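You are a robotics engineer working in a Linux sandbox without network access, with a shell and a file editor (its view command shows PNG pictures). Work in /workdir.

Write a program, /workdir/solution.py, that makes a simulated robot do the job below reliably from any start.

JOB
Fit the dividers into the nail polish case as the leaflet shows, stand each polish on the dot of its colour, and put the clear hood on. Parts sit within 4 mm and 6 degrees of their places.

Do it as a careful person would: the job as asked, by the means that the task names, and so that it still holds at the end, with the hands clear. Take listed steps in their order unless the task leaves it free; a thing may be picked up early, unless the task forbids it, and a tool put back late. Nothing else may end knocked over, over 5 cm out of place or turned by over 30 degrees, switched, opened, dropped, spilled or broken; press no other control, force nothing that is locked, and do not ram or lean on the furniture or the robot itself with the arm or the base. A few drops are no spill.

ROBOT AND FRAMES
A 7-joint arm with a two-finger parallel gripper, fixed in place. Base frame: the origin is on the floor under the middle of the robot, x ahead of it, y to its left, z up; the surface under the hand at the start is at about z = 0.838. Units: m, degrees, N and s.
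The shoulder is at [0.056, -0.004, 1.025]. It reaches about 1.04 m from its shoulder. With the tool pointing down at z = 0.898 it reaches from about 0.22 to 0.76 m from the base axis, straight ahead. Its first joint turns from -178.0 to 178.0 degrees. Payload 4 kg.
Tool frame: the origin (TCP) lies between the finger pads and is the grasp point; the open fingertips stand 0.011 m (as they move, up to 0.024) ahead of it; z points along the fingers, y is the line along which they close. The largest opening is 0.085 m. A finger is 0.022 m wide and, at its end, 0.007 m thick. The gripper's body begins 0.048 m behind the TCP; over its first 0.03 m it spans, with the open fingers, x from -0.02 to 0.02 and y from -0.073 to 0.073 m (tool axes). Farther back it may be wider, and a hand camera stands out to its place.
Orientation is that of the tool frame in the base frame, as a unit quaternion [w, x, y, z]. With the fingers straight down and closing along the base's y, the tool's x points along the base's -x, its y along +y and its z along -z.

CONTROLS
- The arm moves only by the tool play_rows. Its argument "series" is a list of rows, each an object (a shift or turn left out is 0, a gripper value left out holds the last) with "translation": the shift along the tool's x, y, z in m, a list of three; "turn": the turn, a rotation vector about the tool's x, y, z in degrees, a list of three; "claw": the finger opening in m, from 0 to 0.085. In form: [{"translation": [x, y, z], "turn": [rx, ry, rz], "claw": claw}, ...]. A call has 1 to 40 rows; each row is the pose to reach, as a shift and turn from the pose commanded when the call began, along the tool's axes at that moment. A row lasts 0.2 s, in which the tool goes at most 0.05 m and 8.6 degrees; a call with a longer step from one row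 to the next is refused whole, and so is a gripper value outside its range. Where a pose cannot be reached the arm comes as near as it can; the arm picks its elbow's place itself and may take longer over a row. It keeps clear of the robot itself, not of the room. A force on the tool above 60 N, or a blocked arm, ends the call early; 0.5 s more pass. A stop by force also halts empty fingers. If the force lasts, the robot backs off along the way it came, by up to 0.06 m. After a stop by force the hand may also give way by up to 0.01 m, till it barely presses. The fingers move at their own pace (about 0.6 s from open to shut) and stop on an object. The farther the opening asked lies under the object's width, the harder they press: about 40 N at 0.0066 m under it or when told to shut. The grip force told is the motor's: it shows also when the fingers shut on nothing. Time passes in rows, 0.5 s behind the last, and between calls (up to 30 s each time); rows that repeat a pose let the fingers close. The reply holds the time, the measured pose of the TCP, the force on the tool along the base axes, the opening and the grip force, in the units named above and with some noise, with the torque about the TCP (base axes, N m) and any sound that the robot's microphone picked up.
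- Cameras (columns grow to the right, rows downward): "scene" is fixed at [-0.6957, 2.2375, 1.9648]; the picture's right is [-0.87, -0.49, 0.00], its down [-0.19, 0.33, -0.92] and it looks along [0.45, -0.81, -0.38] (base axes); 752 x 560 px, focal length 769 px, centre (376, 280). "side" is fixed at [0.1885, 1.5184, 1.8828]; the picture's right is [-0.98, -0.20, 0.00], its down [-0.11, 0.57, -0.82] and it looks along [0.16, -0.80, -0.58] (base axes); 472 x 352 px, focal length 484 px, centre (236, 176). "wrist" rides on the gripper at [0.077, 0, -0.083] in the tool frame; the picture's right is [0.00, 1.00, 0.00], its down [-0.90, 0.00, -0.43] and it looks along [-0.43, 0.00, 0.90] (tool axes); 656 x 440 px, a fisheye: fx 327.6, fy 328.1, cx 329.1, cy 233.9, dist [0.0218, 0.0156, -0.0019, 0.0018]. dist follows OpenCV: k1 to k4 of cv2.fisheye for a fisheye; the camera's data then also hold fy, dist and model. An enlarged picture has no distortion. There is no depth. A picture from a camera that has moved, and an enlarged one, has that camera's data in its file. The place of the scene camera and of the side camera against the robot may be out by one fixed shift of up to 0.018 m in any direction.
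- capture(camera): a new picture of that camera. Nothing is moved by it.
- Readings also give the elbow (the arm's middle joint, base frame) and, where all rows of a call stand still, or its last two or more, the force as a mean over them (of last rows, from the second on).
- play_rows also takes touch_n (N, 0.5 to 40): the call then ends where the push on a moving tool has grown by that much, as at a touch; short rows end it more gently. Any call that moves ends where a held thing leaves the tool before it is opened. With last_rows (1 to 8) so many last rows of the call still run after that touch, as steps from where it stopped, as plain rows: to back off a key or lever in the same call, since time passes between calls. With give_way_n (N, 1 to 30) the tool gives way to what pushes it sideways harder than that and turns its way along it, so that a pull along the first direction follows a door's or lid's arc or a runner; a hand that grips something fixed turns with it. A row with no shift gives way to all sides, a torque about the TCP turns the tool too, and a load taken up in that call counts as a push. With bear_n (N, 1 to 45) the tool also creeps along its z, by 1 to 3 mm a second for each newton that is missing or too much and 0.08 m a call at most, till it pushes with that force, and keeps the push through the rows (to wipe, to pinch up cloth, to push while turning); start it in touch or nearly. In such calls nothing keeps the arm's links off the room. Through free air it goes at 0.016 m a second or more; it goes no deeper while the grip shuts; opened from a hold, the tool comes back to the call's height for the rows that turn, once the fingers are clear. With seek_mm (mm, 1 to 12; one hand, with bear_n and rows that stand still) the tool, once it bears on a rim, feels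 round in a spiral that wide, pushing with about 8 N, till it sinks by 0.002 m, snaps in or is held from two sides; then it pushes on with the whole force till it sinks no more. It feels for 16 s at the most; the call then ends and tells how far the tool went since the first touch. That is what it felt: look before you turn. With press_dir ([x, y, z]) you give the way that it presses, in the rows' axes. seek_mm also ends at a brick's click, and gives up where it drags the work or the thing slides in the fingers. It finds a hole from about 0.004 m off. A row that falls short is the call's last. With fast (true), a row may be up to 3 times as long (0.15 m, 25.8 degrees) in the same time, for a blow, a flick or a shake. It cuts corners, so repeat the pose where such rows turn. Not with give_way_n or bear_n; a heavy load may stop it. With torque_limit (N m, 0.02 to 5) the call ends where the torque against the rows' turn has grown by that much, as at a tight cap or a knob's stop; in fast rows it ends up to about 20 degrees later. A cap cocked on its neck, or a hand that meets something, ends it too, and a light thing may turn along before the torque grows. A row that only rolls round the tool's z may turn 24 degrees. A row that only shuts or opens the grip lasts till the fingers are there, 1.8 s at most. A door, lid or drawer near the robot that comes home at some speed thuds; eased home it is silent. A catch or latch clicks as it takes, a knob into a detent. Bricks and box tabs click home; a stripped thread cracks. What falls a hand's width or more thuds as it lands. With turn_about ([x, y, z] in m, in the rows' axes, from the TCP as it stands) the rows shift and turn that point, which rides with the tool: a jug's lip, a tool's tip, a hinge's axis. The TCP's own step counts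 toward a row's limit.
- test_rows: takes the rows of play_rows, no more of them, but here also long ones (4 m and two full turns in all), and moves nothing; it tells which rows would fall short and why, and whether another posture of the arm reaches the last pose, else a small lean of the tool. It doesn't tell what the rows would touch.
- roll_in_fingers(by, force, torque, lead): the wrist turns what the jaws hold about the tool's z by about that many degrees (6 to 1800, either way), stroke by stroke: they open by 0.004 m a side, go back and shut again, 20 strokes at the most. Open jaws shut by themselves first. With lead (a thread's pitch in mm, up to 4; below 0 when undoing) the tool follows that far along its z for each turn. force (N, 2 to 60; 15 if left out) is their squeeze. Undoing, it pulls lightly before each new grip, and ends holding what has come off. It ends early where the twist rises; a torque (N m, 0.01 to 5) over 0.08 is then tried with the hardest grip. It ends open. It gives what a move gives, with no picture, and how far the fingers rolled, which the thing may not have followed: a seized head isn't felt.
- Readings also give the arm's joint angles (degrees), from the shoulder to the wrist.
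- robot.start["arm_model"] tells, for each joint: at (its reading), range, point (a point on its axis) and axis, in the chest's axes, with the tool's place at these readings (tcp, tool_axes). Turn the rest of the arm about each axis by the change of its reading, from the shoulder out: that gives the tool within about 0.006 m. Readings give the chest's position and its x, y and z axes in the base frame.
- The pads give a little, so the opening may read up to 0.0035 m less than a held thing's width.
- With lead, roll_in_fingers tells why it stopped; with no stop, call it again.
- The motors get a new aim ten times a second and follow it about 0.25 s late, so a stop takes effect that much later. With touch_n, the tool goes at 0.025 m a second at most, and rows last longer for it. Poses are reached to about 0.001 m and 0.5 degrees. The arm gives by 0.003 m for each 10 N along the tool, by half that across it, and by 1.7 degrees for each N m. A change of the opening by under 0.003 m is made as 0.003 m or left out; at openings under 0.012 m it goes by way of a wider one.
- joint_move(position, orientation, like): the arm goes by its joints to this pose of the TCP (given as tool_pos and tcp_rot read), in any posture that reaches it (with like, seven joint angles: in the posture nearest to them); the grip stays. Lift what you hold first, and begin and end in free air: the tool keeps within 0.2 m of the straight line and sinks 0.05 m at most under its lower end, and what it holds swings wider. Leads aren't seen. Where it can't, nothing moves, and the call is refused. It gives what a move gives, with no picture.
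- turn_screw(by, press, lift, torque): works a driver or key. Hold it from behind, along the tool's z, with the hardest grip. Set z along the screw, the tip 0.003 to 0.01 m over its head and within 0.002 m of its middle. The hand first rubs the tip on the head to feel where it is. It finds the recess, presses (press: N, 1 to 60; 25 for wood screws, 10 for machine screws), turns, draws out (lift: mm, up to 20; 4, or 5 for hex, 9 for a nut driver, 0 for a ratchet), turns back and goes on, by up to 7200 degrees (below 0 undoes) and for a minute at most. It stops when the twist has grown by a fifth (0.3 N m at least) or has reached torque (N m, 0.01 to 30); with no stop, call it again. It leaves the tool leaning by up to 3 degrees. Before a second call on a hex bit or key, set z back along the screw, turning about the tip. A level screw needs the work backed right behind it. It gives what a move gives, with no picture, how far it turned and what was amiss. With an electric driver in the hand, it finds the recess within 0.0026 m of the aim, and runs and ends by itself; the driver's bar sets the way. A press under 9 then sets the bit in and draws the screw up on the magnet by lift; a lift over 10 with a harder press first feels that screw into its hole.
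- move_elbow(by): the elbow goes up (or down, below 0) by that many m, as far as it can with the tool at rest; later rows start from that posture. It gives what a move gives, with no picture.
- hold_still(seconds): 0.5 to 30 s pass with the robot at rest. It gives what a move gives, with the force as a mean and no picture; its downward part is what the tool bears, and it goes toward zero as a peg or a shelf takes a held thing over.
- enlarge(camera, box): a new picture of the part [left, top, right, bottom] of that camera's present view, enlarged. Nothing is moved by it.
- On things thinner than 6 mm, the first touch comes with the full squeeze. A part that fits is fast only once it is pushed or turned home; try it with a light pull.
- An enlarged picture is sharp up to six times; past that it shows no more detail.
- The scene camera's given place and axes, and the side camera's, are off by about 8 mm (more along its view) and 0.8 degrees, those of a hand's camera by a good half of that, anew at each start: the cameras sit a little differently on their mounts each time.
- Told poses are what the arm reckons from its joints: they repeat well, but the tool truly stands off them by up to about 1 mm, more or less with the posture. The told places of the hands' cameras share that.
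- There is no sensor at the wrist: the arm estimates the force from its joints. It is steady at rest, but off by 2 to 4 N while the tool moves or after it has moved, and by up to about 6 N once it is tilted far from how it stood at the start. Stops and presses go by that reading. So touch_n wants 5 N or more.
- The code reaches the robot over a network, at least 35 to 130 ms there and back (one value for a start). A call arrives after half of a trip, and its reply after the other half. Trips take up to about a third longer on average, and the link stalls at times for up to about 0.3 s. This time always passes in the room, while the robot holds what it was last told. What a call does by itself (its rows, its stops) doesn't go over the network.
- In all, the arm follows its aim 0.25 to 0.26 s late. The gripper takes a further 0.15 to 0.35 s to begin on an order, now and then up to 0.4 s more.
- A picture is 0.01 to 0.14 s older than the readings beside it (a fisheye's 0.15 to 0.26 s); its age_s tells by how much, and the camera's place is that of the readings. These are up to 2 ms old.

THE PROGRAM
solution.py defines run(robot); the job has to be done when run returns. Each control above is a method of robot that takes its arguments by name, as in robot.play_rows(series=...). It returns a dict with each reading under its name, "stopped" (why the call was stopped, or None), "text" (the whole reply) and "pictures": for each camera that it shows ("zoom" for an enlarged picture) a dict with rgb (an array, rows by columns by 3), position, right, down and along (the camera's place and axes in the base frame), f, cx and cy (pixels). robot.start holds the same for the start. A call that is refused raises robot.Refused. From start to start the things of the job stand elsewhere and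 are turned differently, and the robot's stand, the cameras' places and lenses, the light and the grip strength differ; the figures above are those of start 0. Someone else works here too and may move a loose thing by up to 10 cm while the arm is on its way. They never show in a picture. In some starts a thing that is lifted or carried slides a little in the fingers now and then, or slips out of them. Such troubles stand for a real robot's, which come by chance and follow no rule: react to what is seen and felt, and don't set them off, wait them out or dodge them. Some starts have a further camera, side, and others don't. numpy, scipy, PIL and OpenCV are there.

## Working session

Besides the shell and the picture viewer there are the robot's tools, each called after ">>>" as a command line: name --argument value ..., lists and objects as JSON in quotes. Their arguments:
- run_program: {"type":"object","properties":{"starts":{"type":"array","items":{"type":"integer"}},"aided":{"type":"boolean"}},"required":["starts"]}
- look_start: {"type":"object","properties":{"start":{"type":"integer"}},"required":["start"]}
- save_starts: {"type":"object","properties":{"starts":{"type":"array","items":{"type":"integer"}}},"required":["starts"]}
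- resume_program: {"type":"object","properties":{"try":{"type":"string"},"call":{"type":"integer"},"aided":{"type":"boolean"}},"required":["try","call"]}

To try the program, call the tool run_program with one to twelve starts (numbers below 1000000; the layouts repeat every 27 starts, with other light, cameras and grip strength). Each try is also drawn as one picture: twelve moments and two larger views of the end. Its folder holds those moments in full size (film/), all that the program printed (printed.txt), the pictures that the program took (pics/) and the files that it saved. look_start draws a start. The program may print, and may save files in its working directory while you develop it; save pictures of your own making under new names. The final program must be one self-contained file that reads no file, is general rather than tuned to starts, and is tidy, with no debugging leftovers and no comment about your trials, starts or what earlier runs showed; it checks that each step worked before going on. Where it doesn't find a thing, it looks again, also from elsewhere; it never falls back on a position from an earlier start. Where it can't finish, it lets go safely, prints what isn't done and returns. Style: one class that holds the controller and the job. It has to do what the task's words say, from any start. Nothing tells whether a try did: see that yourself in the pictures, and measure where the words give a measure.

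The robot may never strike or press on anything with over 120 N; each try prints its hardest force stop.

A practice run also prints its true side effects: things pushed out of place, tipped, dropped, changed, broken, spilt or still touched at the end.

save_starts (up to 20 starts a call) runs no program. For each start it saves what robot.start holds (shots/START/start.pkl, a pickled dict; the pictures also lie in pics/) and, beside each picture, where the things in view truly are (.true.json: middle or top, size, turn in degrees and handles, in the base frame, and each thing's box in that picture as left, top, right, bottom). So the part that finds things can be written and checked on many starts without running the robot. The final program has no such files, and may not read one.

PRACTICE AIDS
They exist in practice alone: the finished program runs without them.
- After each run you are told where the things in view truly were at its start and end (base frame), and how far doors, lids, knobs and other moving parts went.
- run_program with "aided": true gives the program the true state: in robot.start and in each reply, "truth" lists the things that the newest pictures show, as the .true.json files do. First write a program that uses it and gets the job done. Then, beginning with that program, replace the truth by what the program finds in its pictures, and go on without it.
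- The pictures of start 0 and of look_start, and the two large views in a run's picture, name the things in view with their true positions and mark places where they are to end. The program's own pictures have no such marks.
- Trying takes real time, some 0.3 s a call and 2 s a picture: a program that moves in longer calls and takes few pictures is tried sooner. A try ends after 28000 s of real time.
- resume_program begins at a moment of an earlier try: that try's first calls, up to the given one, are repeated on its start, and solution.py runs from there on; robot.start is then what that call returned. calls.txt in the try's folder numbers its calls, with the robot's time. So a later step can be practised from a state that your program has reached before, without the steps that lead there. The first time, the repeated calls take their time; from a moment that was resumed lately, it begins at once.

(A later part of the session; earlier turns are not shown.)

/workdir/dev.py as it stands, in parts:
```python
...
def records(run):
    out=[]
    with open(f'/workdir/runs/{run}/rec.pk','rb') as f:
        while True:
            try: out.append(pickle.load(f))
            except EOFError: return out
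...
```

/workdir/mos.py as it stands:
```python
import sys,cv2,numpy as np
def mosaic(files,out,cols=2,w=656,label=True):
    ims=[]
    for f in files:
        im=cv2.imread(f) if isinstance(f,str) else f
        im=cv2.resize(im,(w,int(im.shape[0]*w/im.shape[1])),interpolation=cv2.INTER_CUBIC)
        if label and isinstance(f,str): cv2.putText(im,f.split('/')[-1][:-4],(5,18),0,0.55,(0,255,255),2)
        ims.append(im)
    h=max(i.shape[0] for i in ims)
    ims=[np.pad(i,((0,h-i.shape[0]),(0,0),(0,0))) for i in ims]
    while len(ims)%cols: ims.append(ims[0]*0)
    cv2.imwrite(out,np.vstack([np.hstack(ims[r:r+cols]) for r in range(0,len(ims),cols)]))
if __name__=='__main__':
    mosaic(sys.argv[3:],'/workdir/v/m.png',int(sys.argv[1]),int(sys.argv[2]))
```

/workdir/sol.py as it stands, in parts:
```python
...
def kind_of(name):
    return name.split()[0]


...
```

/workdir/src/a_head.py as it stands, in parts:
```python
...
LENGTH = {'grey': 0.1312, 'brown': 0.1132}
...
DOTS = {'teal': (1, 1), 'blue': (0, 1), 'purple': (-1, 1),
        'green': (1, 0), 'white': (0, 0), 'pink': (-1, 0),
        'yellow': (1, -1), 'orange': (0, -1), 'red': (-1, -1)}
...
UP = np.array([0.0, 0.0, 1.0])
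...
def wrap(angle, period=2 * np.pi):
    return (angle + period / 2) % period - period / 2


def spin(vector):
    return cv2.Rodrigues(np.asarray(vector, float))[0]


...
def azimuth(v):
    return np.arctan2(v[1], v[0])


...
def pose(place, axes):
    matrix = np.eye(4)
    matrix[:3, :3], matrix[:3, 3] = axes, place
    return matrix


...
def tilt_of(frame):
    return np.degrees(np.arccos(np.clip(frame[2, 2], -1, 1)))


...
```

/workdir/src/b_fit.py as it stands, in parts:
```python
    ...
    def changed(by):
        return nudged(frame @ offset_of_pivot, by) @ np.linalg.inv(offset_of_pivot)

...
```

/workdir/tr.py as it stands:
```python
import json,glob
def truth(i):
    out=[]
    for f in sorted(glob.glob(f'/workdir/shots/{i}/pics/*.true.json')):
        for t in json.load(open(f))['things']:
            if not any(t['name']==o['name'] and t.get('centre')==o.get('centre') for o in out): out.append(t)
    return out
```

>>> run_program --starts '[22,28,29,30,32,34]' --aided true

```text
start 22: the program ran to its end; ended at 682 s after 341 calls; force stops 0; side effects: none; picture: runs/016_start22/film.png
truly, at the start (base frame, m): nail polish case middle [0.55, -0.15, 0.861], turned -90.0 degrees; long grey divider middle [0.533, -0.285, 0.863], turned 3.0 degrees; short brown divider middle [0.537, -0.361, 0.863], turned 3.0 degrees; long grey divider middle [0.535, -0.323, 0.863], turned 3.0 degrees; short brown divider middle [0.54, -0.399, 0.863], turned 3.0 degrees; blue nail polish middle [0.47, 0.101, 0.882], turned 129.0 degrees; yellow nail polish middle [0.461, 0.234, 0.882], turned -151.0 degrees; pink nail polish middle [0.542, 0.068, 0.882], turned -151.0 degrees; teal nail polish middle [0.473, 0.039, 0.882], turned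 -87.0 degrees; red nail polish middle [0.607, 0.016, 0.882], turned -110.0 degrees; white nail polish middle [0.516, 0.17, 0.882], turned -46.0 degrees; purple nail polish middle [0.596, 0.144, 0.882], turned 153.0 degrees; orange nail polish middle [0.551, -0.033, 0.882], turned 107.0 degrees; green nail polish middle [0.607, 0.209, 0.882], turned -166.0 degrees; clear hood middle [0.545, -0.499, 0.898], turned -87.0 degrees; divider board middle [0.541, -0.421, 0.848], turned -87.0 degrees
truly, at the end (base frame, m): nail polish case middle [0.55, -0.15, 0.861], turned -90.0 degrees; long grey divider middle [0.57, -0.15, 0.867], turned -90.0 degrees; short brown divider middle [0.55, -0.174, 0.867], turned 0.0 degrees; long grey divider middle [0.53, -0.151, 0.867], turned -90.0 degrees; short brown divider middle [0.55, -0.127, 0.867], turned 0.0 degrees; blue nail polish middle [0.589, -0.15, 0.886], turned 70.0 degrees; yellow nail polish middle [0.51, -0.195, 0.886], turned -76.0 degrees; pink nail polish middle [0.55, -0.103, 0.886], turned 164.0 degrees; teal nail polish middle [0.59, -0.196, 0.886], turned -132.0 degrees; red nail polish middle [0.512, -0.105, 0.886], turned 26.0 degrees; white nail polish middle [0.55, -0.15, 0.886], turned -91.0 degrees; purple nail polish middle [0.59, -0.104, 0.886], turned -89.0 degrees; orange nail polish middle [0.512, -0.15, 0.886], turned 62.0 degrees; green nail polish middle [0.55, -0.196, 0.886], turned 164.0 degrees; clear hood middle [0.55, -0.151, 0.902], turned -90.0 degrees; straightener jaw middle [0.75, -0.221, 0.886], turned to 8.0 degrees (shut 0.0, open 8.0)
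truly, parts that move: steamer nozzle turns from 0 (shut) to 30 (open) degrees: -0 at the start, -0 to -0 on the way, -0 at the end; wax warmer dial turns from 0 (shut) to 180 (open) degrees: 0 at the start, 0 to 0 on the way, 0 at the end; straightener jaw turns from 0 (shut) to 8 (open) degrees: 8 at the start, 8 to 8 on the way, 8 at the end; make-up mirror head turns from 0 (shut) to 25 (open) degrees: 0 at the start, 0 to 0 on the way, 0 at the end
Not done: nothing

start 28: the program ran to its end; ended at 802 s after 402 calls; force stops 0; side effects: none; picture: runs/016_start28/film.png
truly, at the start (base frame, m): nail polish case middle [0.402, 0.385, 0.861], turned -36.0 degrees; long grey divider middle [0.518, 0.3, 0.863], turned 45.0 degrees; short brown divider middle [0.571, 0.246, 0.863], turned 45.0 degrees; long grey divider middle [0.545, 0.273, 0.863], turned 45.0 degrees; short brown divider middle [0.598, 0.219, 0.863], turned 45.0 degrees; blue nail polish middle [0.238, 0.625, 0.882], turned -142.0 degrees; yellow nail polish middle [0.192, 0.456, 0.852], turned 133.0 degrees; pink nail polish middle [0.155, 0.486, 0.852], turned 134.0 degrees; teal nail polish middle [0.389, 0.557, 0.882], turned -97.0 degrees; red nail polish middle [0.291, 0.45, 0.882], turned -134.0 degrees; white nail polish middle [0.166, 0.696, 0.882], turned -45.0 degrees; purple nail polish middle [0.305, 0.617, 0.882], turned -120.0 degrees; orange nail polish middle [0.26, 0.574, 0.882], turned 138.0 degrees; green nail polish middle [0.252, 0.686, 0.882], turned 67.0 degrees; clear hood middle [0.669, 0.148, 0.898], turned -45.0 degrees; polish board middle [0.247, 0.608, 0.842], turned -45.0 degrees
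truly, at the end (base frame, m): nail polish case middle [0.402, 0.385, 0.861], turned -36.0 degrees; long grey divider middle [0.414, 0.401, 0.867], turned -36.0 degrees; short brown divider middle [0.421, 0.371, 0.867], turned 54.0 degrees; long grey divider middle [0.391, 0.368, 0.867], turned -37.0 degrees; short brown divider middle [0.384, 0.397, 0.867], turned 54.0 degrees; blue nail polish middle [0.425, 0.415, 0.886], turned 140.0 degrees; yellow nail polish middle [0.417, 0.323, 0.886], turned 90.0 degrees; pink nail polish middle [0.364, 0.413, 0.886], turned -65.0 degrees; teal nail polish middle [0.462, 0.391, 0.886], turned 61.0 degrees; red nail polish middle [0.343, 0.383, 0.886], turned -137.0 degrees; white nail polish middle [0.403, 0.387, 0.886], turned 83.0 degrees; purple nail polish middle [0.388, 0.443, 0.886], turned 71.0 degrees; orange nail polish middle [0.38, 0.354, 0.886], turned 101.0 degrees; green nail polish middle [0.439, 0.358, 0.886], turned 16.0 degrees; clear hood middle [0.404, 0.385, 0.902], turned -36.0 degrees; straightener jaw middle [0.616, 0.515, 0.886], turned to 8.0 degrees (shut 0.0, open 8.0)
truly, parts that move: wax warmer dial turns from 0 (shut) to 180 (open) degrees: 0 at the start, 0 to 0 on the way, 0 at the end; straightener jaw turns from 0 (shut) to 8 (open) degrees: 8 at the start, 8 to 8 on the way, 8 at the end; steamer nozzle turns from 0 (shut) to 30 (open) degrees: -0 at the start, -0 to -0 on the way, -0 at the end; make-up mirror head turns from 0 (shut) to 25 (open) degrees: 0 at the start, 0 to 0 on the way, 0 at the end
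Trouble: stopped in row 5: the held thing left the tool; the commanded pose is now the measured one
Not done: nothing

start 29: the program ran to its end; ended at 251 s after 127 calls; force stops 0; side effects: np hood is still touched; picture: runs/016_start29/film.png
truly, at the start (base frame, m): nail polish case middle [0.477, 0.418, 0.861], turned -45.0 degrees; long grey divider middle [0.594, 0.332, 0.863], turned 40.0 degrees; short brown divider middle [0.643, 0.274, 0.863], turned 40.0 degrees; long grey divider middle [0.618, 0.303, 0.863], turned 40.0 degrees; short brown divider middle [0.668, 0.245, 0.863], turned 40.0 degrees; blue nail polish middle [0.193, 0.669, 0.882], turned -81.0 degrees; yellow nail polish middle [0.256, 0.64, 0.882], turned 117.0 degrees; pink nail polish middle [0.355, 0.687, 0.882], turned -10.0 degrees; teal nail polish middle [0.429, 0.576, 0.882], turned -133.0 degrees; red nail polish middle [0.362, 0.482, 0.882], turned -45.0 degrees; white nail polish middle [0.288, 0.546, 0.882], turned 95.0 degrees; purple nail polish middle [0.387, 0.622, 0.882], turned 116.0 degrees; orange nail polish middle [0.377, 0.555, 0.882], turned -32.0 degrees; green nail polish middle [0.236, 0.728, 0.882], turned 61.0 degrees; clear hood middle [0.732, 0.169, 0.898], turned -50.0 degrees; polish board middle [0.318, 0.608, 0.842], turned -45.0 degrees
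truly, at the end (base frame, m): nail polish case middle [0.477, 0.418, 0.861], turned -45.0 degrees; long grey divider middle [0.492, 0.433, 0.867], turned -45.0 degrees; short brown divider middle [0.494, 0.403, 0.867], turned 45.0 degrees; long grey divider middle [0.463, 0.404, 0.867], turned -45.0 degrees; short brown divider middle [0.667, 0.245, 0.863], turned 40.0 degrees; blue nail polish middle [0.193, 0.669, 0.882], turned -81.0 degrees; yellow nail polish middle [0.256, 0.64, 0.882], turned 117.0 degrees; pink nail polish middle [0.355, 0.687, 0.882], turned -10.0 degrees; teal nail polish middle [0.429, 0.576, 0.882], turned -133.0 degrees; red nail polish middle [0.362, 0.482, 0.882], turned -45.0 degrees; white nail polish middle [0.288, 0.546, 0.882], turned 95.0 degrees; purple nail polish middle [0.387, 0.622, 0.882], turned 116.0 degrees; orange nail polish middle [0.377, 0.555, 0.882], turned -32.0 degrees; green nail polish middle [0.236, 0.728, 0.882], turned 61.0 degrees; clear hood middle [0.731, 0.169, 0.987], turned -50.0 degrees; divider board middle [0.682, 0.228, 0.848], turned -50.0 degrees
truly, parts that move: wax warmer dial turns from 0 (shut) to 180 (open) degrees: 0 at the start, 0 to 0 on the way, 0 at the end; straightener jaw turns from 0 (shut) to 8 (open) degrees: 8 at the start, 8 to 8 on the way, 8 at the end; steamer nozzle turns from 0 (shut) to 30 (open) degrees: -0 at the start, -0 to -0 on the way, -0 at the end; make-up mirror head turns from 0 (shut) to 25 (open) degrees: 0 at the start, 0 to 0 on the way, 0 at the end
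Trouble: there is no clear way
Trouble: there is no clear way
Trouble: there is no clear way
Trouble: there is no clear way
Not done: brown 2, teal, blue, purple, green, white, pink, yellow, orange, red, hood

start 30: the program ran to its end; ended at 11 s after 15 calls; force stops 0; side effects: none; picture: runs/016_start30/film.png
truly, at the start (base frame, m): nail polish case middle [0.367, 0.434, 0.861], turned -43.0 degrees; long grey divider middle [0.437, 0.309, 0.863], turned 50.0 degrees; short brown divider middle [0.496, 0.261, 0.863], turned 50.0 degrees; long grey divider middle [0.466, 0.285, 0.863], turned 50.0 degrees; short brown divider middle [0.525, 0.237, 0.863], turned 50.0 degrees; blue nail polish middle [0.068, 0.683, 0.882], turned 59.0 degrees; yellow nail polish middle [0.153, 0.494, 0.852], turned 137.0 degrees; pink nail polish middle [0.129, 0.76, 0.882], turned 47.0 degrees; teal nail polish middle [0.355, 0.598, 0.882], turned 67.0 degrees; red nail polish middle [0.26, 0.496, 0.882], turned 137.0 degrees; white nail polish middle [0.202, 0.641, 0.882], turned 35.0 degrees; purple nail polish middle [0.151, 0.703, 0.882], turned 165.0 degrees; orange nail polish middle [0.235, 0.688, 0.882], turned 56.0 degrees; green nail polish middle [0.312, 0.637, 0.882], turned 6.0 degrees; clear hood middle [0.602, 0.173, 0.898], turned -40.0 degrees; polish board middle [0.212, 0.644, 0.842], turned -45.0 degrees
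truly, at the end (base frame, m): nail polish case middle [0.367, 0.434, 0.861], turned -43.0 degrees; long grey divider middle [0.437, 0.309, 0.863], turned 50.0 degrees; short brown divider middle [0.496, 0.261, 0.863], turned 50.0 degrees; long grey divider middle [0.466, 0.285, 0.863], turned 50.0 degrees; short brown divider middle [0.525, 0.237, 0.863], turned 50.0 degrees; blue nail polish middle [0.068, 0.683, 0.882], turned 59.0 degrees; yellow nail polish middle [0.153, 0.494, 0.852], turned 137.0 degrees; pink nail polish middle [0.129, 0.76, 0.882], turned 47.0 degrees; teal nail polish middle [0.355, 0.598, 0.882], turned 67.0 degrees; red nail polish middle [0.26, 0.496, 0.882], turned 137.0 degrees; white nail polish middle [0.202, 0.641, 0.882], turned 35.0 degrees; purple nail polish middle [0.151, 0.703, 0.882], turned 165.0 degrees; orange nail polish middle [0.235, 0.688, 0.882], turned 56.0 degrees; green nail polish middle [0.312, 0.637, 0.882], turned 6.0 degrees; clear hood middle [0.602, 0.173, 0.898], turned -40.0 degrees
Trouble: stopped in row 4: the arm was blocked (arm near the robot's body); the commanded pose is now the measured one
Trouble: stopped in row 3: the arm was blocked (arm near the robot's body); the commanded pose is now the measured one
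Trouble: stopped in row 3: the arm was blocked (arm near the robot's body); the commanded pose is now the measured one
Trouble: stopped in row 3: the arm was blocked (arm near the robot's body); the commanded pose is now the measured one
Not done: grey 1, grey 2, brown 1, brown 2, teal, blue, purple, green, white, pink, yellow, orange, red, hood

start 32: the program ran to its end; ended at 690 s after 338 calls; force stops 0; side effects: none; picture: runs/016_start32/film.png
truly, at the start (base frame, m): nail polish case middle [0.55, 0.05, 0.861], turned -90.0 degrees; long grey divider middle [0.505, -0.096, 0.863], turned 11.0 degrees; short brown divider middle [0.519, -0.17, 0.863], turned 11.0 degrees; long grey divider middle [0.512, -0.133, 0.863], turned 11.0 degrees; short brown divider middle [0.526, -0.208, 0.863], turned 11.0 degrees; blue nail polish middle [0.422, 0.44, 0.852], turned 90.0 degrees; yellow nail polish middle [0.405, 0.374, 0.852], turned -89.0 degrees; pink nail polish middle [0.628, 0.448, 0.882], turned -125.0 degrees; teal nail polish middle [0.628, 0.38, 0.882], turned -166.0 degrees; red nail polish middle [0.507, 0.229, 0.882], turned -19.0 degrees; white nail polish middle [0.591, 0.165, 0.882], turned 119.0 degrees; purple nail polish middle [0.515, 0.315, 0.882], turned 55.0 degrees; orange nail polish middle [0.629, 0.232, 0.882], turned 126.0 degrees; green nail polish middle [0.612, 0.321, 0.882], turned -18.0 degrees; clear hood middle [0.544, -0.306, 0.898], turned -79.0 degrees; polish board middle [0.555, 0.305, 0.842], turned -90.0 degrees
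truly, at the end (base frame, m): nail polish case middle [0.55, 0.05, 0.861], turned -90.0 degrees; long grey divider middle [0.57, 0.05, 0.867], turned 90.0 degrees; short brown divider middle [0.55, 0.027, 0.867], turned 0.0 degrees; long grey divider middle [0.53, 0.05, 0.867], turned 90.0 degrees; short brown divider middle [0.55, 0.073, 0.867], turned 0.0 degrees; blue nail polish middle [0.587, 0.053, 0.886], turned -76.0 degrees; yellow nail polish middle [0.509, 0.006, 0.886], turned 54.0 degrees; pink nail polish middle [0.549, 0.096, 0.886], turned 159.0 degrees; teal nail polish middle [0.59, 0.004, 0.886], turned -46.0 degrees; red nail polish middle [0.51, 0.097, 0.886], turned -50.0 degrees; white nail polish middle [0.55, 0.049, 0.886], turned 59.0 degrees; purple nail polish middle [0.591, 0.097, 0.886], turned 116.0 degrees; orange nail polish middle [0.511, 0.05, 0.886], turned -24.0 degrees; green nail polish middle [0.55, 0.005, 0.886], turned -154.0 degrees; clear hood middle [0.552, 0.049, 0.902], turned -90.0 degrees; straightener jaw middle [0.75, -0.021, 0.886], turned to 8.0 degrees (shut 0.0, open 8.0)
truly, parts that move: wax warmer dial turns from 0 (shut) to 180 (open) degrees: 0 at the start, 0 to 0 on the way, 0 at the end; straightener jaw turns from 0 (shut) to 8 (open) degrees: 8 at the start, 8 to 8 on the way, 8 at the end; steamer nozzle turns from 0 (shut) to 30 (open) degrees: -0 at the start, -0 to -0 on the way, -0 at the end; make-up mirror head turns from 0 (shut) to 25 (open) degrees: 0 at the start, 0 to 0 on the way, 0 at the end; facial steamer power button slides from 0 (shut) to 2 (open) mm: -0 at the start, -0 to -0 on the way, -0 at the end; nail drawer slides from 0 (shut) to 360 (open) mm: 0 at the start, 0 to 0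 on the way, 0 at the end
Not done: nothing

start 34: the program ran to its end; ended at 891 s after 458 calls; force stops 0; side effects: none; picture: runs/016_start34/film.png
truly, at the start (base frame, m): nail polish case middle [0.541, 0.05, 0.861], turned -92.0 degrees; long grey divider middle [0.604, -0.132, 0.863], turned 3.0 degrees; short brown divider middle [0.608, -0.208, 0.863], turned 3.0 degrees; long grey divider middle [0.606, -0.17, 0.863], turned 3.0 degrees; short brown divider middle [0.61, -0.245, 0.863], turned 3.0 degrees; blue nail polish middle [0.407, 0.308, 0.852], turned -95.0 degrees; yellow nail polish middle [0.478, 0.187, 0.882], turned -74.0 degrees; pink nail polish middle [0.53, 0.335, 0.882], turned -55.0 degrees; teal nail polish middle [0.472, 0.358, 0.882], turned 79.0 degrees; red nail polish middle [0.628, 0.193, 0.882], turned -136.0 degrees; white nail polish middle [0.515, 0.251, 0.882], turned -65.0 degrees; purple nail polish middle [0.57, 0.259, 0.882], turned -52.0 degrees; orange nail polish middle [0.618, 0.351, 0.882], turned -1.0 degrees; green nail polish middle [0.624, 0.284, 0.882], turned -112.0 degrees; clear hood middle [0.615, -0.345, 0.898], turned -87.0 degrees; polish board middle [0.555, 0.305, 0.842], turned -90.0 degrees
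truly, at the end (base frame, m): nail polish case middle [0.541, 0.05, 0.861], turned -92.0 degrees; long grey divider middle [0.561, 0.049, 0.867], turned 88.0 degrees; short brown divider middle [0.541, 0.027, 0.867], turned -2.0 degrees; long grey divider middle [0.522, 0.05, 0.867], turned 88.0 degrees; short brown divider middle [0.542, 0.073, 0.867], turned -2.0 degrees; blue nail polish middle [0.58, 0.049, 0.886], turned 124.0 degrees; yellow nail polish middle [0.501, 0.005, 0.886], turned -101.0 degrees; pink nail polish middle [0.542, 0.096, 0.886], turned -57.0 degrees; teal nail polish middle [0.578, 0.003, 0.886], turned -12.0 degrees; red nail polish middle [0.506, 0.098, 0.886], turned 73.0 degrees; white nail polish middle [0.541, 0.051, 0.886], turned -98.0 degrees; purple nail polish middle [0.583, 0.094, 0.886], turned -24.0 degrees; orange nail polish middle [0.502, 0.052, 0.886], turned -66.0 degrees; green nail polish middle [0.54, 0.005, 0.886], turned 96.0 degrees; clear hood middle [0.542, 0.05, 0.902], turned -92.0 degrees; straightener jaw middle [0.75, -0.021, 0.886], turned to 8.0 degrees (shut 0.0, open 8.0)
truly, parts that move: straightener jaw turns from 0 (shut) to 8 (open) degrees: 8 at the start, 8 to 8 on the way, 8 at the end; wax warmer dial turns from 0 (shut) to 180 (open) degrees: 0 at the start, 0 to 0 on the way, 0 at the end; steamer nozzle turns from 0 (shut) to 30 (open) degrees: -0 at the start, -0 to -0 on the way, -0 at the end; make-up mirror head turns from 0 (shut) to 25 (open) degrees: 0 at the start, 0 to 0 on the way, 0 at the end; hair straightener switch slides from 0 (shut) to 10 (open) mm: 0 at the start, 0 to 0 on the way, 0 at the end; nail drawer slides from 0 (shut) to 360 (open) mm: 0 at the start, 0 to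 0 on the way, 0 at the end
Trouble: the hood part is not where it should be
Trouble: the hood part is not where it should be
Not done: nothing
```

```bash
cd /workdir && cat > lg.sh <<'EOF'
#!/bin/bash
# lg.sh run pattern before after
grep -n "" runs/$1/log.txt | sed 's/stopped in row \([0-9]*\): the force on the tool changed.*/TOUCH \1/; s/; the commanded pose.*//' | grep -E -B${3:-0} -A${4:-0} "$2" | cut -d: -f2- | cut -c1-190
EOF
chmod +x lg.sh; echo 28; ./lg.sh 016_start28 TROUBLE 9 3; echo 29; ./lg.sh 016_start29 TROUBLE 8 2 | head -24; echo 30; head -12 runs/016_start30/log.txt | cut -c1-200; echo 34; ./lg.sh 016_start34 TROUBLE 7 0;  ./lg.sh 016_start34 hood
```

```text
28
[256] PLAN pink seat m20.3 e2.04 w16 lean 35>55 q7 -125>33
[256]   route 1.0 15
[257]    play 16 [130.8 461.6 959. ] err [ 0.1 -0.5 -1. ] 0.3 F [-0.4, -0.8, -0.5] w 0.0562 0.1 q [  90   17  -12  118   57   40 -100]  
[258] again pink 0.7262 0.6465 d[-0.3 -0.  -0.7] r[ 0.   0.5 -0. ] [181.1 510.4 852.7] yaw 133.9 tilt [ 39.7 -41.3]
[259]    play 3 [131.1 462.2 941.1] err [-0.5 -0.9 -0.6] 0.5 F [-0.1, -1.0, -1.2] w 0.03 0.1 q [  91   18  -11  119   61   38 -104]  
[260]    play 16 [131.1 462.2 869.1] err [-0.3 -0.4 -0.4] 0.3 F [2.1, 1.8, -2.5] w 0.03 0.1 q [  93   28   -8  124   78   33 -126]  
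[261]    play 3 [131.  462.1 869. ] err [-0.1 -0.3 -0.2] 0.2 F [2.2, 1.6, -2.2] w 0.0164 27.0 q [  93   28   -8  124   78   33 -126]  
[262]    play 6 [131.  462.  888.9] err [-0.6  0.3 -0. ] 0.3 F [1.2, -0.1, -1.1] w 0.0164 27.8 q [  92   25  -10  122   73   34 -119]  
[263]    play 6 [131.1 462.2 959.1] err [ 0.7  0.1 -7.6] 0.4 F [1.9, 0.3, -1.0] w 0.0086 0.1 q [  88   18  -15  117   58   40 -101] stopped in row 5: the held thing left the tool
[263] TROUBLE stopped in row 5: the held thing left the tool
[265]    play 7 [ 131.8  462.3 1020. ] err [ 0.3 -0.2  0.1] 0.0 F [2.1, -0.9, 0.3] w 0.0086 0.0 q [ 84  12 -18 110  46  48 -86]  
[265]   route 1.0 12
[266]    play 13 [  49.   586.1 1165.7] err [-0.2 -0.3  0. ] 0.2 F [1.5, -1.0, 1.6] w 0.0846 0.0 q [ 69  29 -44  57  25  81 -14]  
29
[114]    play 14 [ 729.7  168.9 1044.2] err [ 0.2 -0.  -0.2] 0.3 F [-1.3, -0.9, -0.1] w 0.064 0.1 q [ 20  52  27  27 -22  93   2]  
[115] again hood 0.6688 1.0 d[-0.6  0.4  0. ] r[ 0.  -0.  -0.2] [732.3 168.7 845.9] yaw 130.2 tilt [ 0.1 -0.1]
[116]    play 3 [ 729.8  168.2 1026.3] err [-0.3  0.1  0. ] 0.4 F [-1.7, -2.9, -0.1] w 0.0381 0.0 q [ 21  51  27  33 -22  89   3]  
[117]    play 16 [729.8 168.2 954.3] err [ 0.5 -0.4 -0.3] 0.4 F [-1.6, -0.2, 0.6] w 0.0381 0.0 q [ 23  52  26  46 -21  76   6]  
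[118]    play 3 [729.9 168.1 954.2] err [0.7 0.5 0.8] 0.4 F [-1.3, -1.0, 3.9] w 0.0237 26.4 q [ 24  51  26  46 -21  75   5]  
[119]    play 6 [730.1 168.2 974.4] err [ 0.4 -0.2 -0.3] 0.3 F [0.2, 0.0, -2.8] w 0.0237 26.4 q [ 23  51  26  44 -21  78   5]  
[120]    play 6 [ 729.8  168.2 1044.3] err [ 0.2 -0.4 -0.2] 0.3 F [0.5, -0.5, -4.7] w 0.0237 26.9 q [ 20  51  26  29 -21  92   2]  
[120]   route -0.0374 10
[120] TROUBLE there is no clear way
[122]    play 1 [ 729.9  168.1 1044.2] err [ 0.  -0.2 -0. ] 0.3 F [0.5, -0.4, -4.7] w 0.0237 26.9 q [ 20  51  26  29 -21  92   2]  
[122]   route -0.03 10
[122] TROUBLE there is no clear way
[124]    play 1 [ 729.9  168.  1044.2] err [ 0.  -0.1 -0. ] 0.2 F [0.4, -0.5, -4.6] w 0.0237 26.9 q [ 20  51  26  29 -21  92   2]  
[124]   route -0.0271 10
[124] TROUBLE there is no clear way
[126]    play 1 [ 729.9  168.  1044.2] err [ 0.  -0.1 -0. ] 0.1 F [0.4, -0.3, -4.6] w 0.0237 26.0 q [ 20  51  26  29 -21  92   2]  
[126]   route -0.0249 10
[126] TROUBLE there is no clear way
30
[1]    play 2 [ 135.7  350.8 1180. ] err [ 0.1 -0.1  0. ] 0.0 F [0.2, -0.6, -0.3] w 0.0852 0.2 q [ 73   7  -5  75   1  99 102]  
[2]    play 16 [ 135.7  350.8 1180. ] err [ 0.1 -0.2  0. ] 90.0 F [0.0, -1.5, -1.1] w 0.0852 0.1 q [74  7 -5 75  1 99 90] stopped in row 4: the arm was blocked (arm near the robot's body); the command
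[2] TROUBLE stopped in row 4: the arm was blocked (arm near the robot's body); the commanded pose is now the measured one
[4]    play 1 [ 135.8  350.6 1180. ] err [0. 0. 0.] 0.0 F [0.3, -1.4, -1.1] w 0.0852 0.0 q [74  7 -5 75  1 99 90]  
[5]    play 2 [ 135.8  350.6 1180. ] err [0. 0. 0.] 0.0 F [0.2, -1.6, -1.1] w 0.0852 0.2 q [74  7 -5 75  1 99 90]  
[6]    play 14 [ 135.8  350.6 1180. ] err [0.2 0.  0. ] 80.5 F [-1.0, -1.3, -0.3] w 0.0852 0.0 q [74  7 -4 75  1 99 80] stopped in row 3: the arm was blocked (arm near the robot's body); the commanded
[6] TROUBLE stopped in row 3: the arm was blocked (arm near the robot's body); the commanded pose is now the measured one
[8]    play 1 [ 136.   350.6 1180. ] err [0. 0. 0.] 0.0 F [-0.8, -1.5, 0.0] w 0.0852 0.1 q [74  7 -4 75  1 99 80]  
[9]    play 2 [ 136.   350.6 1180. ] err [0. 0. 0.] 0.0 F [-1.1, -1.3, 0.0] w 0.0852 0.0 q [74  7 -4 75  1 99 80]  
[10]    play 13 [ 136.   350.6 1180. ] err [0.1 0.  0. ] 74.3 F [-0.8, -2.3, -0.8] w 0.0852 0.0 q [74  7 -4 75  1 99 74] stopped in row 3: the arm was blocked (arm near the robot's body); the commande
[10] TROUBLE stopped in row 3: the arm was blocked (arm near the robot's body); the commanded pose is now the measured one
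[12]    play 1 [ 136.1  350.6 1180. ] err [ 0.  -0.1  0. ] 0.0 F [-0.6, -2.5, -1.0] w 0.0852 0.0 q [74  7 -4 75  1 99 74]  
34
[123] case again 0.8677 d[-0.1  0.1 -0. ] r[-0.  -0.   0.1] [542.1  50.3 849.9] yaw -91.7 tilt [-0.  0.]
[124] again brown 1 0.8716 1.0 d[0.  0.3 0. ] r[-0.5  0.   0.1] [541.4  27.6 849.9] yaw -1.6 tilt [-0.5  0. ]
[124] SEAT brown 1 [0.  0.3 0. ] [-0.5  0.   0.1]
[124] PLAN hood [ 393.6 -261.5  838. ] yaw 93.0 tilt [0. 0.] m21.0 e1.56 w24 lean 10>10 q7 -11>-5
[124]   route 0.98 14
[125]    play 15 [ 613.2 -344.2 1043.4] err [-0.8 -0.  -1.7] 0.4 F [-0.5, 0.6, 0.2] w 0.0639 0.1 q [-22  43  25  46 -16  83  -3]  
[126] again hood 0.5411 1.0 d[ 0.5 -0.7  0. ] r[ 0.  -0.  -0.1] [ 615.7 -345.3  845. ] yaw 92.9 tilt [-0.  -0.1]
[126] TROUBLE the hood part is not where it should be
--
[160] again grey 1 0.7211 1.0 d[-0.2  0.6  0. ] r[-0.6  0.   0.1] [561.6  49.  850. ] yaw -91.7 tilt [0.  0.6]
[160] again grey 2 0.6961 1.0 d[-0.1 -0.3 -0. ] r[ 0.4 -0.  -0. ] [520.7  50.2 850. ] yaw -91.8 tilt [-0.  -0.4]
[160] again brown 1 0.7612 1.0 d[-0.   0.8 -0. ] r[ 0.4 -0.   0.1] [540.2  27.3 850. ] yaw -1.7 tilt [ 0.4 -0. ]
[160] PLAN hood [ 381.6 -273.5  838. ] yaw 93.0 tilt [0. 0.] m21.0 e1.56 w24 lean 10>10 q7 -11>-2
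[160]   route 0.98 16
[161]    play 17 [ 613.2 -344.2 1043.4] err [ 0.5 -0.  -0.4] 0.3 F [-0.3, -0.1, -0.5] w 0.0639 0.1 q [-31  43   1  45   1  83 -10]  
[162] again hood 0.5331 1.0 d[ 0.6 -2.   0. ] r[ 0.  -0.  -0.1] [ 617.  -345.2  845. ] yaw 92.9 tilt [-0.  -0.1]
[162] TROUBLE the hood part is not where it should be
[52] hood 0.487 [ 615.1 -345.8  845. ] yaw 93.0 tilt [-0.  -0.1]
--
[124] PLAN hood [ 393.6 -261.5  838. ] yaw 93.0 tilt [0. 0.] m21.0 e1.56 w24 lean 10>10 q7 -11>-5
--
[126] again hood 0.5411 1.0 d[ 0.5 -0.7  0. ] r[ 0.  -0.  -0.1] [ 615.7 -345.3  845. ] yaw 92.9 tilt [-0.  -0.1]
[126] TROUBLE the hood part is not where it should be
--
[160] again hood 0.5828 1.0 d[-0.1  0.1 -0. ] r[-0.   0.  -0.1] [ 615.  -345.9  845. ] yaw 92.9 tilt [-0.  -0.1]
--
[160] PLAN hood [ 381.6 -273.5  838. ] yaw 93.0 tilt [0. 0.] m21.0 e1.56 w24 lean 10>10 q7 -11>-2
--
[162] again hood 0.5331 1.0 d[ 0.6 -2.   0. ] r[ 0.  -0.  -0.1] [ 617.  -345.2  845. ] yaw 92.9 tilt [-0.  -0.1]
[162] TROUBLE the hood part is not where it should be
--
[197] again hood 0.5902 1.0 d[ 0.1 -0.1  0. ] r[-0.  0.  0.] [ 615.2 -345.7  845. ] yaw 93.0 tilt [-0.  -0.1]
--
[197] PLAN hood [ 381.6 -273.5  838. ] yaw 93.0 tilt [0. 0.] m21.0 e1.56 w24 lean 10>10 q7 -11>-2
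--
[199] again hood 0.7199 1.0 d[ 1.  -0.8  0.1] r[ 0.  -0.  -0.2] [ 615.8 -344.8  845.1] yaw 92.8 tilt [-0.  -0.1]
--
[206] in hand hood 0.4816 d[ 0.4 -0.  -0.4] r[ 0.  -0.7  0. ] [ 381.  -272.9  928. ] yaw -87.1 tilt [0.4 0.4]
--
[213] again hood 0.7617 1.0 d[-0.5 -1.5  0.1] r[ 0.  -0.   0.1] [ 383.2 -273.9  838.1] yaw 93.1 tilt [0. 0.]
--
[440] PLAN hood seat m23.9 e2.27 w24 lean 0>0 q7 28>-22
--
[442] again hood 0.6866 1.0 d[ 0.5  0.9 -0.1] r[-0.   0.  -0.2] [ 382.2 -273.4  838.1] yaw 92.9 tilt [ 0. -0.]
--
[449] in hand hood 0.5332 d[ 0.7 -0.1 -0.2] r[ 0.1 -0.1 -0.1] [541.4  51.5 940.8] yaw -91.5 tilt [0.4 0.3]
--
[458] again hood 0.5952 1.0 d[-0.3  0.  -0.1] r[ 0.  -0.  -0.1] [541.4  50.3 849.9] yaw -91.9 tilt [-0. -0.]
[458] SEAT hood [-0.3  0.  -0.1] [ 0.  -0.  -0.1]
```

```bash
cd /workdir && cat > ev.py <<'EOF'
"""python3 ev.py run [pattern]: estimates in the log against the recorded truth"""
from dev import *
import re
NAMES={'grey':'long grey divider','brown':'short brown divider','hood':'clear hood','case':'nail polish case'}
MID={'grey':.017,'brown':.017,'hood':.052,'case':.011}
def rows(run):
    R=records(run); out=[]; tool=None; T=[]
    for _,_,rep in R:
        if 'tcp_rot' in rep:
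            w,x,y,z=rep['tcp_rot']; tool=pose(rep['tool_pos'],Rotation.from_quat([x,y,z,w]).as_matrix())
        T.append(tool)
    for l in open(f'/workdir/runs/{run}/log.txt'):
        m=re.match(r'\[(\d+)\] (again|in hand|case again) ?(grey \d|brown \d|[a-z]+)? ([-\d.]+) .*?(d\[.*?\]) .*\[([-\d. ]+)\] yaw ([-\d.]+) tilt \[([-\d. ]+)\]',l)
        if not m: continue
        n,what,name,sup,d,p,yaw,ti=m.groups(); n=int(n); name=name or 'case'; k=kind_of(name)
        p=np.array(p.split(),float)/1e3; tx,ty=np.radians(np.array(ti.split(),float)); ax=np.array([ty,-tx,np.sqrt(max(0,1-tx*tx-ty*ty))])
        c=p+MID.get(k,.036)*ax
        ts=[t for t in R[n][2].get('truth',[]) if t['name']==NAMES.get(k,k+' nail polish')]
        if not ts: continue
        t=min(ts,key=lambda t:np.linalg.norm(c-t['centre']))
        e=(c-t['centre'])*1e3
        out.append(Record(n=n,what=what,name=name,kind=k,sup=float(sup),e=e,et=e@spin(azimuth(T[n][:3,0] if abs(T[n][2,0])<.9 else T[n][:3,2])*UP),lean=180-tilt_of(T[n]),d=d,yaw=wrap(float(yaw)-t['yaw'],180),tilt=np.degrees(np.arccos(ax[2])),t=t,tool=T[n]))
    return out
if __name__=='__main__':
    for run in sys.argv[2:]:
        print(run)
        for r in rows(run):
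            s='%d %s %s sup %.2f err(hand x,y,z) %s yaw %.1f tilt %.0f/%d lean %.0f %s'%(r.n,r.what,r.name,r.sup,r.et.round(1),r.yaw if r.kind not in DOTS else 0,r.tilt,r.t['tilt'],r.lean,r.d)
            if re.search(sys.argv[1],s): print(s)
EOF
python3 ev.py 'in hand (grey|brown|hood)' 016_start{22,28,29,32,34}; grep -h lowered runs/016_start*/log.txt | awk '{printf "%s ", $3*1000}'
```

```text
016_start22
69 in hand grey 1 sup 0.83 err(hand x,y,z) [-0.3 -0.1 -0.2] yaw 0.4 tilt 0/0 lean 0 d[-0.5 -0.   0.7]
87 in hand grey 2 sup 0.83 err(hand x,y,z) [-0.7  0.2 -0.4] yaw 0.4 tilt 0/0 lean 0 d[-0.9  0.   0.9]
105 in hand brown 1 sup 0.87 err(hand x,y,z) [ 0.4  0.9 -1.1] yaw 0.4 tilt 0/0 lean 0 d[-0.3  0.   1.1]
123 in hand hood sup 0.76 err(hand x,y,z) [0.5 0.5 1.5] yaw 0.4 tilt 2/1 lean 10 d[-2.6 -0.  -0.7]
139 in hand brown 2 sup 0.87 err(hand x,y,z) [ 0.3  0.6 -1.6] yaw -0.1 tilt 0/0 lean 0 d[-0.3  0.2  3. ]
146 in hand brown 2 sup 0.87 err(hand x,y,z) [ 0.7  0.8 -1.5] yaw 0.4 tilt 0/0 lean 0 d[ 0.1 -0.1  0. ]
332 in hand hood sup 0.80 err(hand x,y,z) [-0.1  0.2  0.9] yaw 0.0 tilt 0/0 lean 0 d[-0.9  0.   2.4]
016_start28
71 in hand grey 1 sup 0.59 err(hand x,y,z) [ 0.4 -0.3 -0.8] yaw 0.1 tilt 0/0 lean 0 d[-0.  -0.   0.7]
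89 in hand grey 2 sup 0.67 err(hand x,y,z) [ 0.  -0.4 -0.5] yaw -0.2 tilt 0/0 lean 0 d[-0.1  0.1  0.6]
107 in hand brown 1 sup 0.57 err(hand x,y,z) [-0.7  0.2 -0.4] yaw -0.3 tilt 0/0 lean 0 d[0.2 0.  0.7]
125 in hand hood sup 0.46 err(hand x,y,z) [-1.2  0.1 -2. ] yaw -0.2 tilt 1/0 lean 0 d[-0.1  0.   1.4]
141 in hand brown 2 sup 0.68 err(hand x,y,z) [-1.1 -0.3 -0.8] yaw -0.3 tilt 0/0 lean 0 d[-0.1  0.1  0.9]
148 in hand brown 2 sup 0.74 err(hand x,y,z) [-0.1 -0.6 -0.4] yaw -0.3 tilt 0/0 lean 0 d[-0.   0.2 -0.5]
390 in hand hood sup 0.67 err(hand x,y,z) [-1.2 -0.1 -5.7] yaw -0.4 tilt 1/0 lean 0 d[-0.5 -0.1  6.6]
393 in hand hood sup 0.70 err(hand x,y,z) [-1.4  0.2 -6.6] yaw -0.4 tilt 0/1 lean 1 d[-0.2 -0.1  0.3]
016_start29
68 in hand grey 1 sup 0.81 err(hand x,y,z) [-0.5  0.1 -0.3] yaw 0.3 tilt 0/0 lean 0 d[-0.7  0.   0.4]
86 in hand grey 2 sup 0.80 err(hand x,y,z) [ 0.1 -0.4 -0.7] yaw 0.2 tilt 0/0 lean 0 d[-1.  -0.   0.8]
104 in hand brown 1 sup 0.85 err(hand x,y,z) [-0.3 -0.  -1. ] yaw 0.0 tilt 0/0 lean 0 d[-0.   0.1  0.2]
016_start32
66 in hand grey 1 sup 0.83 err(hand x,y,z) [-1.1  0.6 -1.3] yaw -0.2 tilt 0/0 lean 0 d[-1.1  0.1  0.9]
84 in hand grey 2 sup 0.82 err(hand x,y,z) [-1.   0.1 -1. ] yaw -0.4 tilt 0/0 lean 0 d[-1.1  0.1  0.8]
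102 in hand brown 1 sup 0.86 err(hand x,y,z) [-0.3 -0.6 -1.2] yaw 0.2 tilt 1/0 lean 0 d[-0.8  0.1  1.1]
120 in hand hood sup 0.68 err(hand x,y,z) [-1.1 -0.2 -1. ] yaw -0.2 tilt 2/0 lean 0 d[ 1.1 -0.1  0.9]
136 in hand brown 2 sup 0.87 err(hand x,y,z) [-0.6 -0.1 -1.3] yaw 0.1 tilt 1/0 lean 0 d[-0.5  0.   1.4]
329 in hand hood sup 0.66 err(hand x,y,z) [-0.4 -0.   0.7] yaw -0.3 tilt 0/0 lean 0 d[-0.  -0.  -0.9]
016_start34
79 in hand grey 1 sup 0.66 err(hand x,y,z) [2.2 0.2 0.8] yaw 0.3 tilt 1/0 lean 5 d[ 1.8 -0.1 -0.7]
97 in hand grey 2 sup 0.75 err(hand x,y,z) [ 0.9 -0.6 -0. ] yaw 0.1 tilt 0/0 lean 5 d[1.  0.  0.4]
115 in hand brown 1 sup 0.70 err(hand x,y,z) [ 0.2 -0.5 -1.6] yaw 0.4 tilt 0/0 lean 5 d[-0.2 -0.1  1. ]
206 in hand hood sup 0.48 err(hand x,y,z) [ 0.4  0.  -0. ] yaw -0.1 tilt 1/0 lean 10 d[ 0.4 -0.  -0.4]
222 in hand brown 2 sup 0.66 err(hand x,y,z) [ 0.3  0.1 -0.7] yaw 0.4 tilt 1/0 lean 5 d[-0.  -0.1  1. ]
449 in hand hood sup 0.53 err(hand x,y,z) [-0.4  0.  -0.2] yaw -0.5 tilt 1/0 lean 0 d[ 0.7 -0.1 -0.2]
-0.6 -0.6 -1.2 1.3 30.8 -0.8 0.1 0 -0.4 0 -1.7 1.2 -0.7 -5.2 -1 0.9 -1 -0.7 -1.2 -1.6 30.3 -0.2 0.1 -0.5 -1.2 -0.5 -4.4 1.1 0.2 -5.2 -5.4 -4.7 -0.7 -0.7 -0.5 -0.9 -0.9 -1 -0.6 -1.5 0.1 1.3 -4.4 -1 -0.2 -0.1 0.7 -0.6 -0.1 0.8 0.8 -0.2 -1.2 -0.1 -1.1 0.3 1.3 -0.4 29.7 29.2 30 -1.4 0.1 0.2 -4.8 -5.1 -5.5 0.4 
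```

```bash
cd /workdir && python3 - <<'EOF'
from ev import *
A=[r for s in (22,28,29,32,34) for r in rows('016_start%d'%s)]
def st(n,L):
    if L: E=np.array([r.et for r in L]); print(n,len(L),'mean',E.mean(0).round(2),'sd',E.std(0).round(2),'max',abs(E).max(0).round(1),'sup',np.percentile([r.sup for r in L],[0,10,50]).round(2))
st('case upright',[r for r in A if r.kind=='case' and r.lean<12])
st('case 12-35',[r for r in A if r.kind=='case' and 12<=r.lean<35])
st('case >35',[r for r in A if r.kind=='case' and r.lean>=35])
for w in ('again','in hand'):
    st(w+' divider',[r for r in A if r.kind in LENGTH and r.what==w])
    st(w+' bottle up',[r for r in A if r.kind in DOTS and r.what==w and r.lean<35 and r.t['tilt']<20])
    st(w+' bottle lean',[r for r in A if r.kind in DOTS and r.what==w and r.lean>=35 and r.t['tilt']<20])
    st(w+' bottle lying',[r for r in A if r.kind in DOTS and r.what==w and r.t['tilt']>=20])
    st(w+' hood',[r for r in A if r.kind=='hood' and r.what==w])
EOF
python3 ev.py 'lean [4-9][0-9]' 016_start{28,32,34}; ./lg.sh 016_start28 'candidate pink|again pink'
```

```text
case upright 107 mean [ 0.17 -0.16 -0.01] sd [0.58 0.68 0.06] max [1.4 1.8 0.1] sup [0.62 0.7  0.83]
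case 12-35 21 mean [ 0.05 -0.43  0.01] sd [0.7  0.53 0.07] max [1.4 1.6 0.1] sup [0.59 0.63 0.74]
case >35 14 mean [-0.74  0.32 -0.05] sd [0.79 0.49 0.05] max [2.1 1.5 0.1] sup [0.52 0.52 0.61]
again divider 50 mean [-0.12 -0.17 -0.  ] sd [0.67 0.74 0.07] max [1.2 2.  0.1] sup [0.57 0.69 0.86]
again bottle up 83 mean [-0.2  -0.17 -0.1 ] sd [0.83 0.68 0.87] max [4.2 1.8 8. ] sup [0.4  0.56 0.66]
again bottle lean 7 mean [-0.96  0.47 -0.04] sd [0.65 0.46 0.05] max [1.7 1.5 0.1] sup [0.38 0.47 0.57]
again bottle lying 9 mean [ 0.02 -0.14  0.9 ] sd [0.94 0.51 0.53] max [1.5 1.3 2.3] sup [0.67 0.72 0.75]
again hood 22 mean [-0.19 -0.05 -0.23] sd [0.77 0.91 0.46] max [2.4 1.5 1. ] sup [0.53 0.56 0.71]
in hand divider 21 mean [-0.07  0.01 -0.76] sd [0.77 0.44 0.58] max [2.2 0.9 1.6] sup [0.57 0.66 0.81]
in hand bottle up 46 mean [-0.94 -0.07 -3.59] sd [1.93 0.48 3.84] max [ 6.   1.1 13.6] sup [0.33 0.44 0.59]
in hand bottle lean 8 mean [0.12 0.12 0.02] sd [0.97 0.64 0.37] max [1.6 1.2 0.8] sup [0.51 0.53 0.63]
in hand hood 9 mean [-0.53  0.09 -1.39] sd [0.69 0.2  2.74] max [1.4 0.5 6.6] sup [0.46 0.48 0.67]
016_start28
308 in hand pink sup 0.75 err(hand x,y,z) [-0.  -0.7 -0.1] yaw 0.0 tilt 3/1 lean 55 d[ 2.9  0.3 -0.6]
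309 case again case sup 0.64 err(hand x,y,z) [-0.2  0.   0. ] yaw -0.8 tilt 0/0 lean 55 d[-1.1  1.3 -0. ]
311 in hand pink sup 0.74 err(hand x,y,z) [ 1.2 -1.2 -0.2] yaw 0.0 tilt 3/4 lean 52 d[ 2.3  0.3 -1.8]
312 case again case sup 0.57 err(hand x,y,z) [-0.5  1.2  0. ] yaw -0.3 tilt 0/0 lean 52 d[-0.   0.8 -0. ]
319 case again case sup 0.60 err(hand x,y,z) [-0.9  1.5  0. ] yaw -0.3 tilt 0/0 lean 49 d[ 0.4  0.9 -0. ]
320 again pink sup 0.38 err(hand x,y,z) [-0.8  0.4  0. ] yaw 0.0 tilt 0/0 lean 49 d[-1.5  1.7 -0. ]
329 in hand yellow sup 0.56 err(hand x,y,z) [ 0.7  0.6 -0.1] yaw 0.0 tilt 0/1 lean 70 d[-0.   0.   1.4]
330 case again case sup 0.52 err(hand x,y,z) [-1.3  0.   0. ] yaw -0.2 tilt 0/0 lean 70 d[-0.3  0.4  0. ]
337 case again case sup 0.52 err(hand x,y,z) [-0.7  0.   0. ] yaw -0.2 tilt 0/0 lean 70 d[-0.7  0.7  0. ]
338 again yellow sup 0.68 err(hand x,y,z) [-0.4  1.5  0. ] yaw 0.0 tilt 0/0 lean 70 d[ 0.7 -1.2  0. ]
016_start32
174 in hand blue sup 0.58 err(hand x,y,z) [-0.9  0.1 -0.2] yaw 0.0 tilt 5/2 lean 55 d[ 2.9  0.1 -0.2]
175 case again case sup 0.72 err(hand x,y,z) [-0.9 -0.  -0.1] yaw -0.1 tilt 0/0 lean 55 d[ 0.5  0.7 -0. ]
177 in hand blue sup 0.68 err(hand x,y,z) [-0.8  0.5 -0. ] yaw 0.0 tilt 0/6 lean 50 d[-0.3  0.1 -0.8]
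178 case again case sup 0.62 err(hand x,y,z) [-1.6 -0.  -0.1] yaw 0.1 tilt 0/0 lean 50 d[0.6 1.6 0. ]
185 case again case sup 0.62 err(hand x,y,z) [-1.5 -0.3 -0.1] yaw 0.2 tilt 0/0 lean 50 d[ 0.3  1.6 -0. ]
186 again blue sup 0.56 err(hand x,y,z) [-1.2  0.3 -0.1] yaw 0.0 tilt 0/0 lean 50 d[-2.4 -1.9 -0. ]
246 again pink sup 0.60 err(hand x,y,z) [-1.6  0.6  0. ] yaw 0.0 tilt 0/0 lean 40 d[0.2 1.1 0. ]
255 in hand pink sup 0.75 err(hand x,y,z) [-1.2  0.3 -0.5] yaw 0.0 tilt 0/1 lean 40 d[ 0.5  0.2 -0.2]
256 case again case sup 0.58 err(hand x,y,z) [-1.1  0.4 -0.1] yaw -0.1 tilt 0/0 lean 40 d[ 0.7  0.2 -0. ]
263 case again case sup 0.52 err(hand x,y,z) [-1.   0.2 -0.1] yaw -0.1 tilt 0/0 lean 41 d[ 0.4  0.2 -0. ]
264 again pink sup 0.54 err(hand x,y,z) [-1.7 -0.2 -0.1] yaw 0.0 tilt 0/0 lean 41 d[ 0.4 -0.1 -0. ]
274 in hand yellow sup 0.51 err(hand x,y,z) [1.6 0.3 0.8] yaw 0.0 tilt 1/1 lean 65 d[0.6 0.3 1.6]
275 case again case sup 0.59 err(hand x,y,z) [ 0.9  0.1 -0.1] yaw -0.1 tilt 0/0 lean 65 d[0.6 0.  0. ]
282 case again case sup 0.62 err(hand x,y,z) [-2.1  0.1 -0.1] yaw -0.1 tilt 0/0 lean 64 d[ 1.5  0.8 -0. ]
283 again yellow sup 0.69 err(hand x,y,z) [-1.2  0.2 -0.1] yaw 0.0 tilt 0/0 lean 64 d[-0.8 -0.7  0. ]
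016_start34
252 again blue sup 0.74 err(hand x,y,z) [ 1.2 -0.1  0.7] yaw 0.0 tilt 90/91 lean 45 d[-0.1 -0.   1.7]
260 in hand blue sup 0.54 err(hand x,y,z) [0.4 0.9 0.4] yaw 0.0 tilt 1/1 lean 45 d[-0.  -0.   0.6]
261 case again case sup 0.63 err(hand x,y,z) [0.2 0.6 0. ] yaw 0.0 tilt 0/0 lean 45 d[-0.3 -0.   0. ]
268 case again case sup 0.72 err(hand x,y,z) [0.3 0.8 0. ] yaw -0.1 tilt 0/0 lean 44 d[-0.3  0.2 -0. ]
269 again blue sup 0.57 err(hand x,y,z) [0.3 0.4 0. ] yaw 0.0 tilt 0/0 lean 44 d[-0.5 -1.1  0. ]
[62] candidate pink 0.5097 [180.4 510.1 852.8] yaw 134.4 tilt [ 40.1 -41. ]
--
[258] again pink 0.7262 0.6465 d[-0.3 -0.  -0.7] r[ 0.   0.5 -0. ] [181.1 510.4 852.7] yaw 133.9 tilt [ 39.7 -41.3]
--
[298] candidate pink 0.6831 [141.9 475.1 851.8] yaw 135.7 tilt [ 41. -40.]
--
[300] again pink 0.6731 0.6528 d[-1.  -0.  -0.7] r[ 0.   1.1 -0. ] [143.1 474.9 852.7] yaw 134.6 tilt [ 40.2 -40.8]
--
[320] again pink 0.3781 0.4164 d[-1.5  1.7 -0. ] r[-0. -0.  0.] [364.9 412.7 850. ] yaw -36.2 tilt [ 0. -0.]
```

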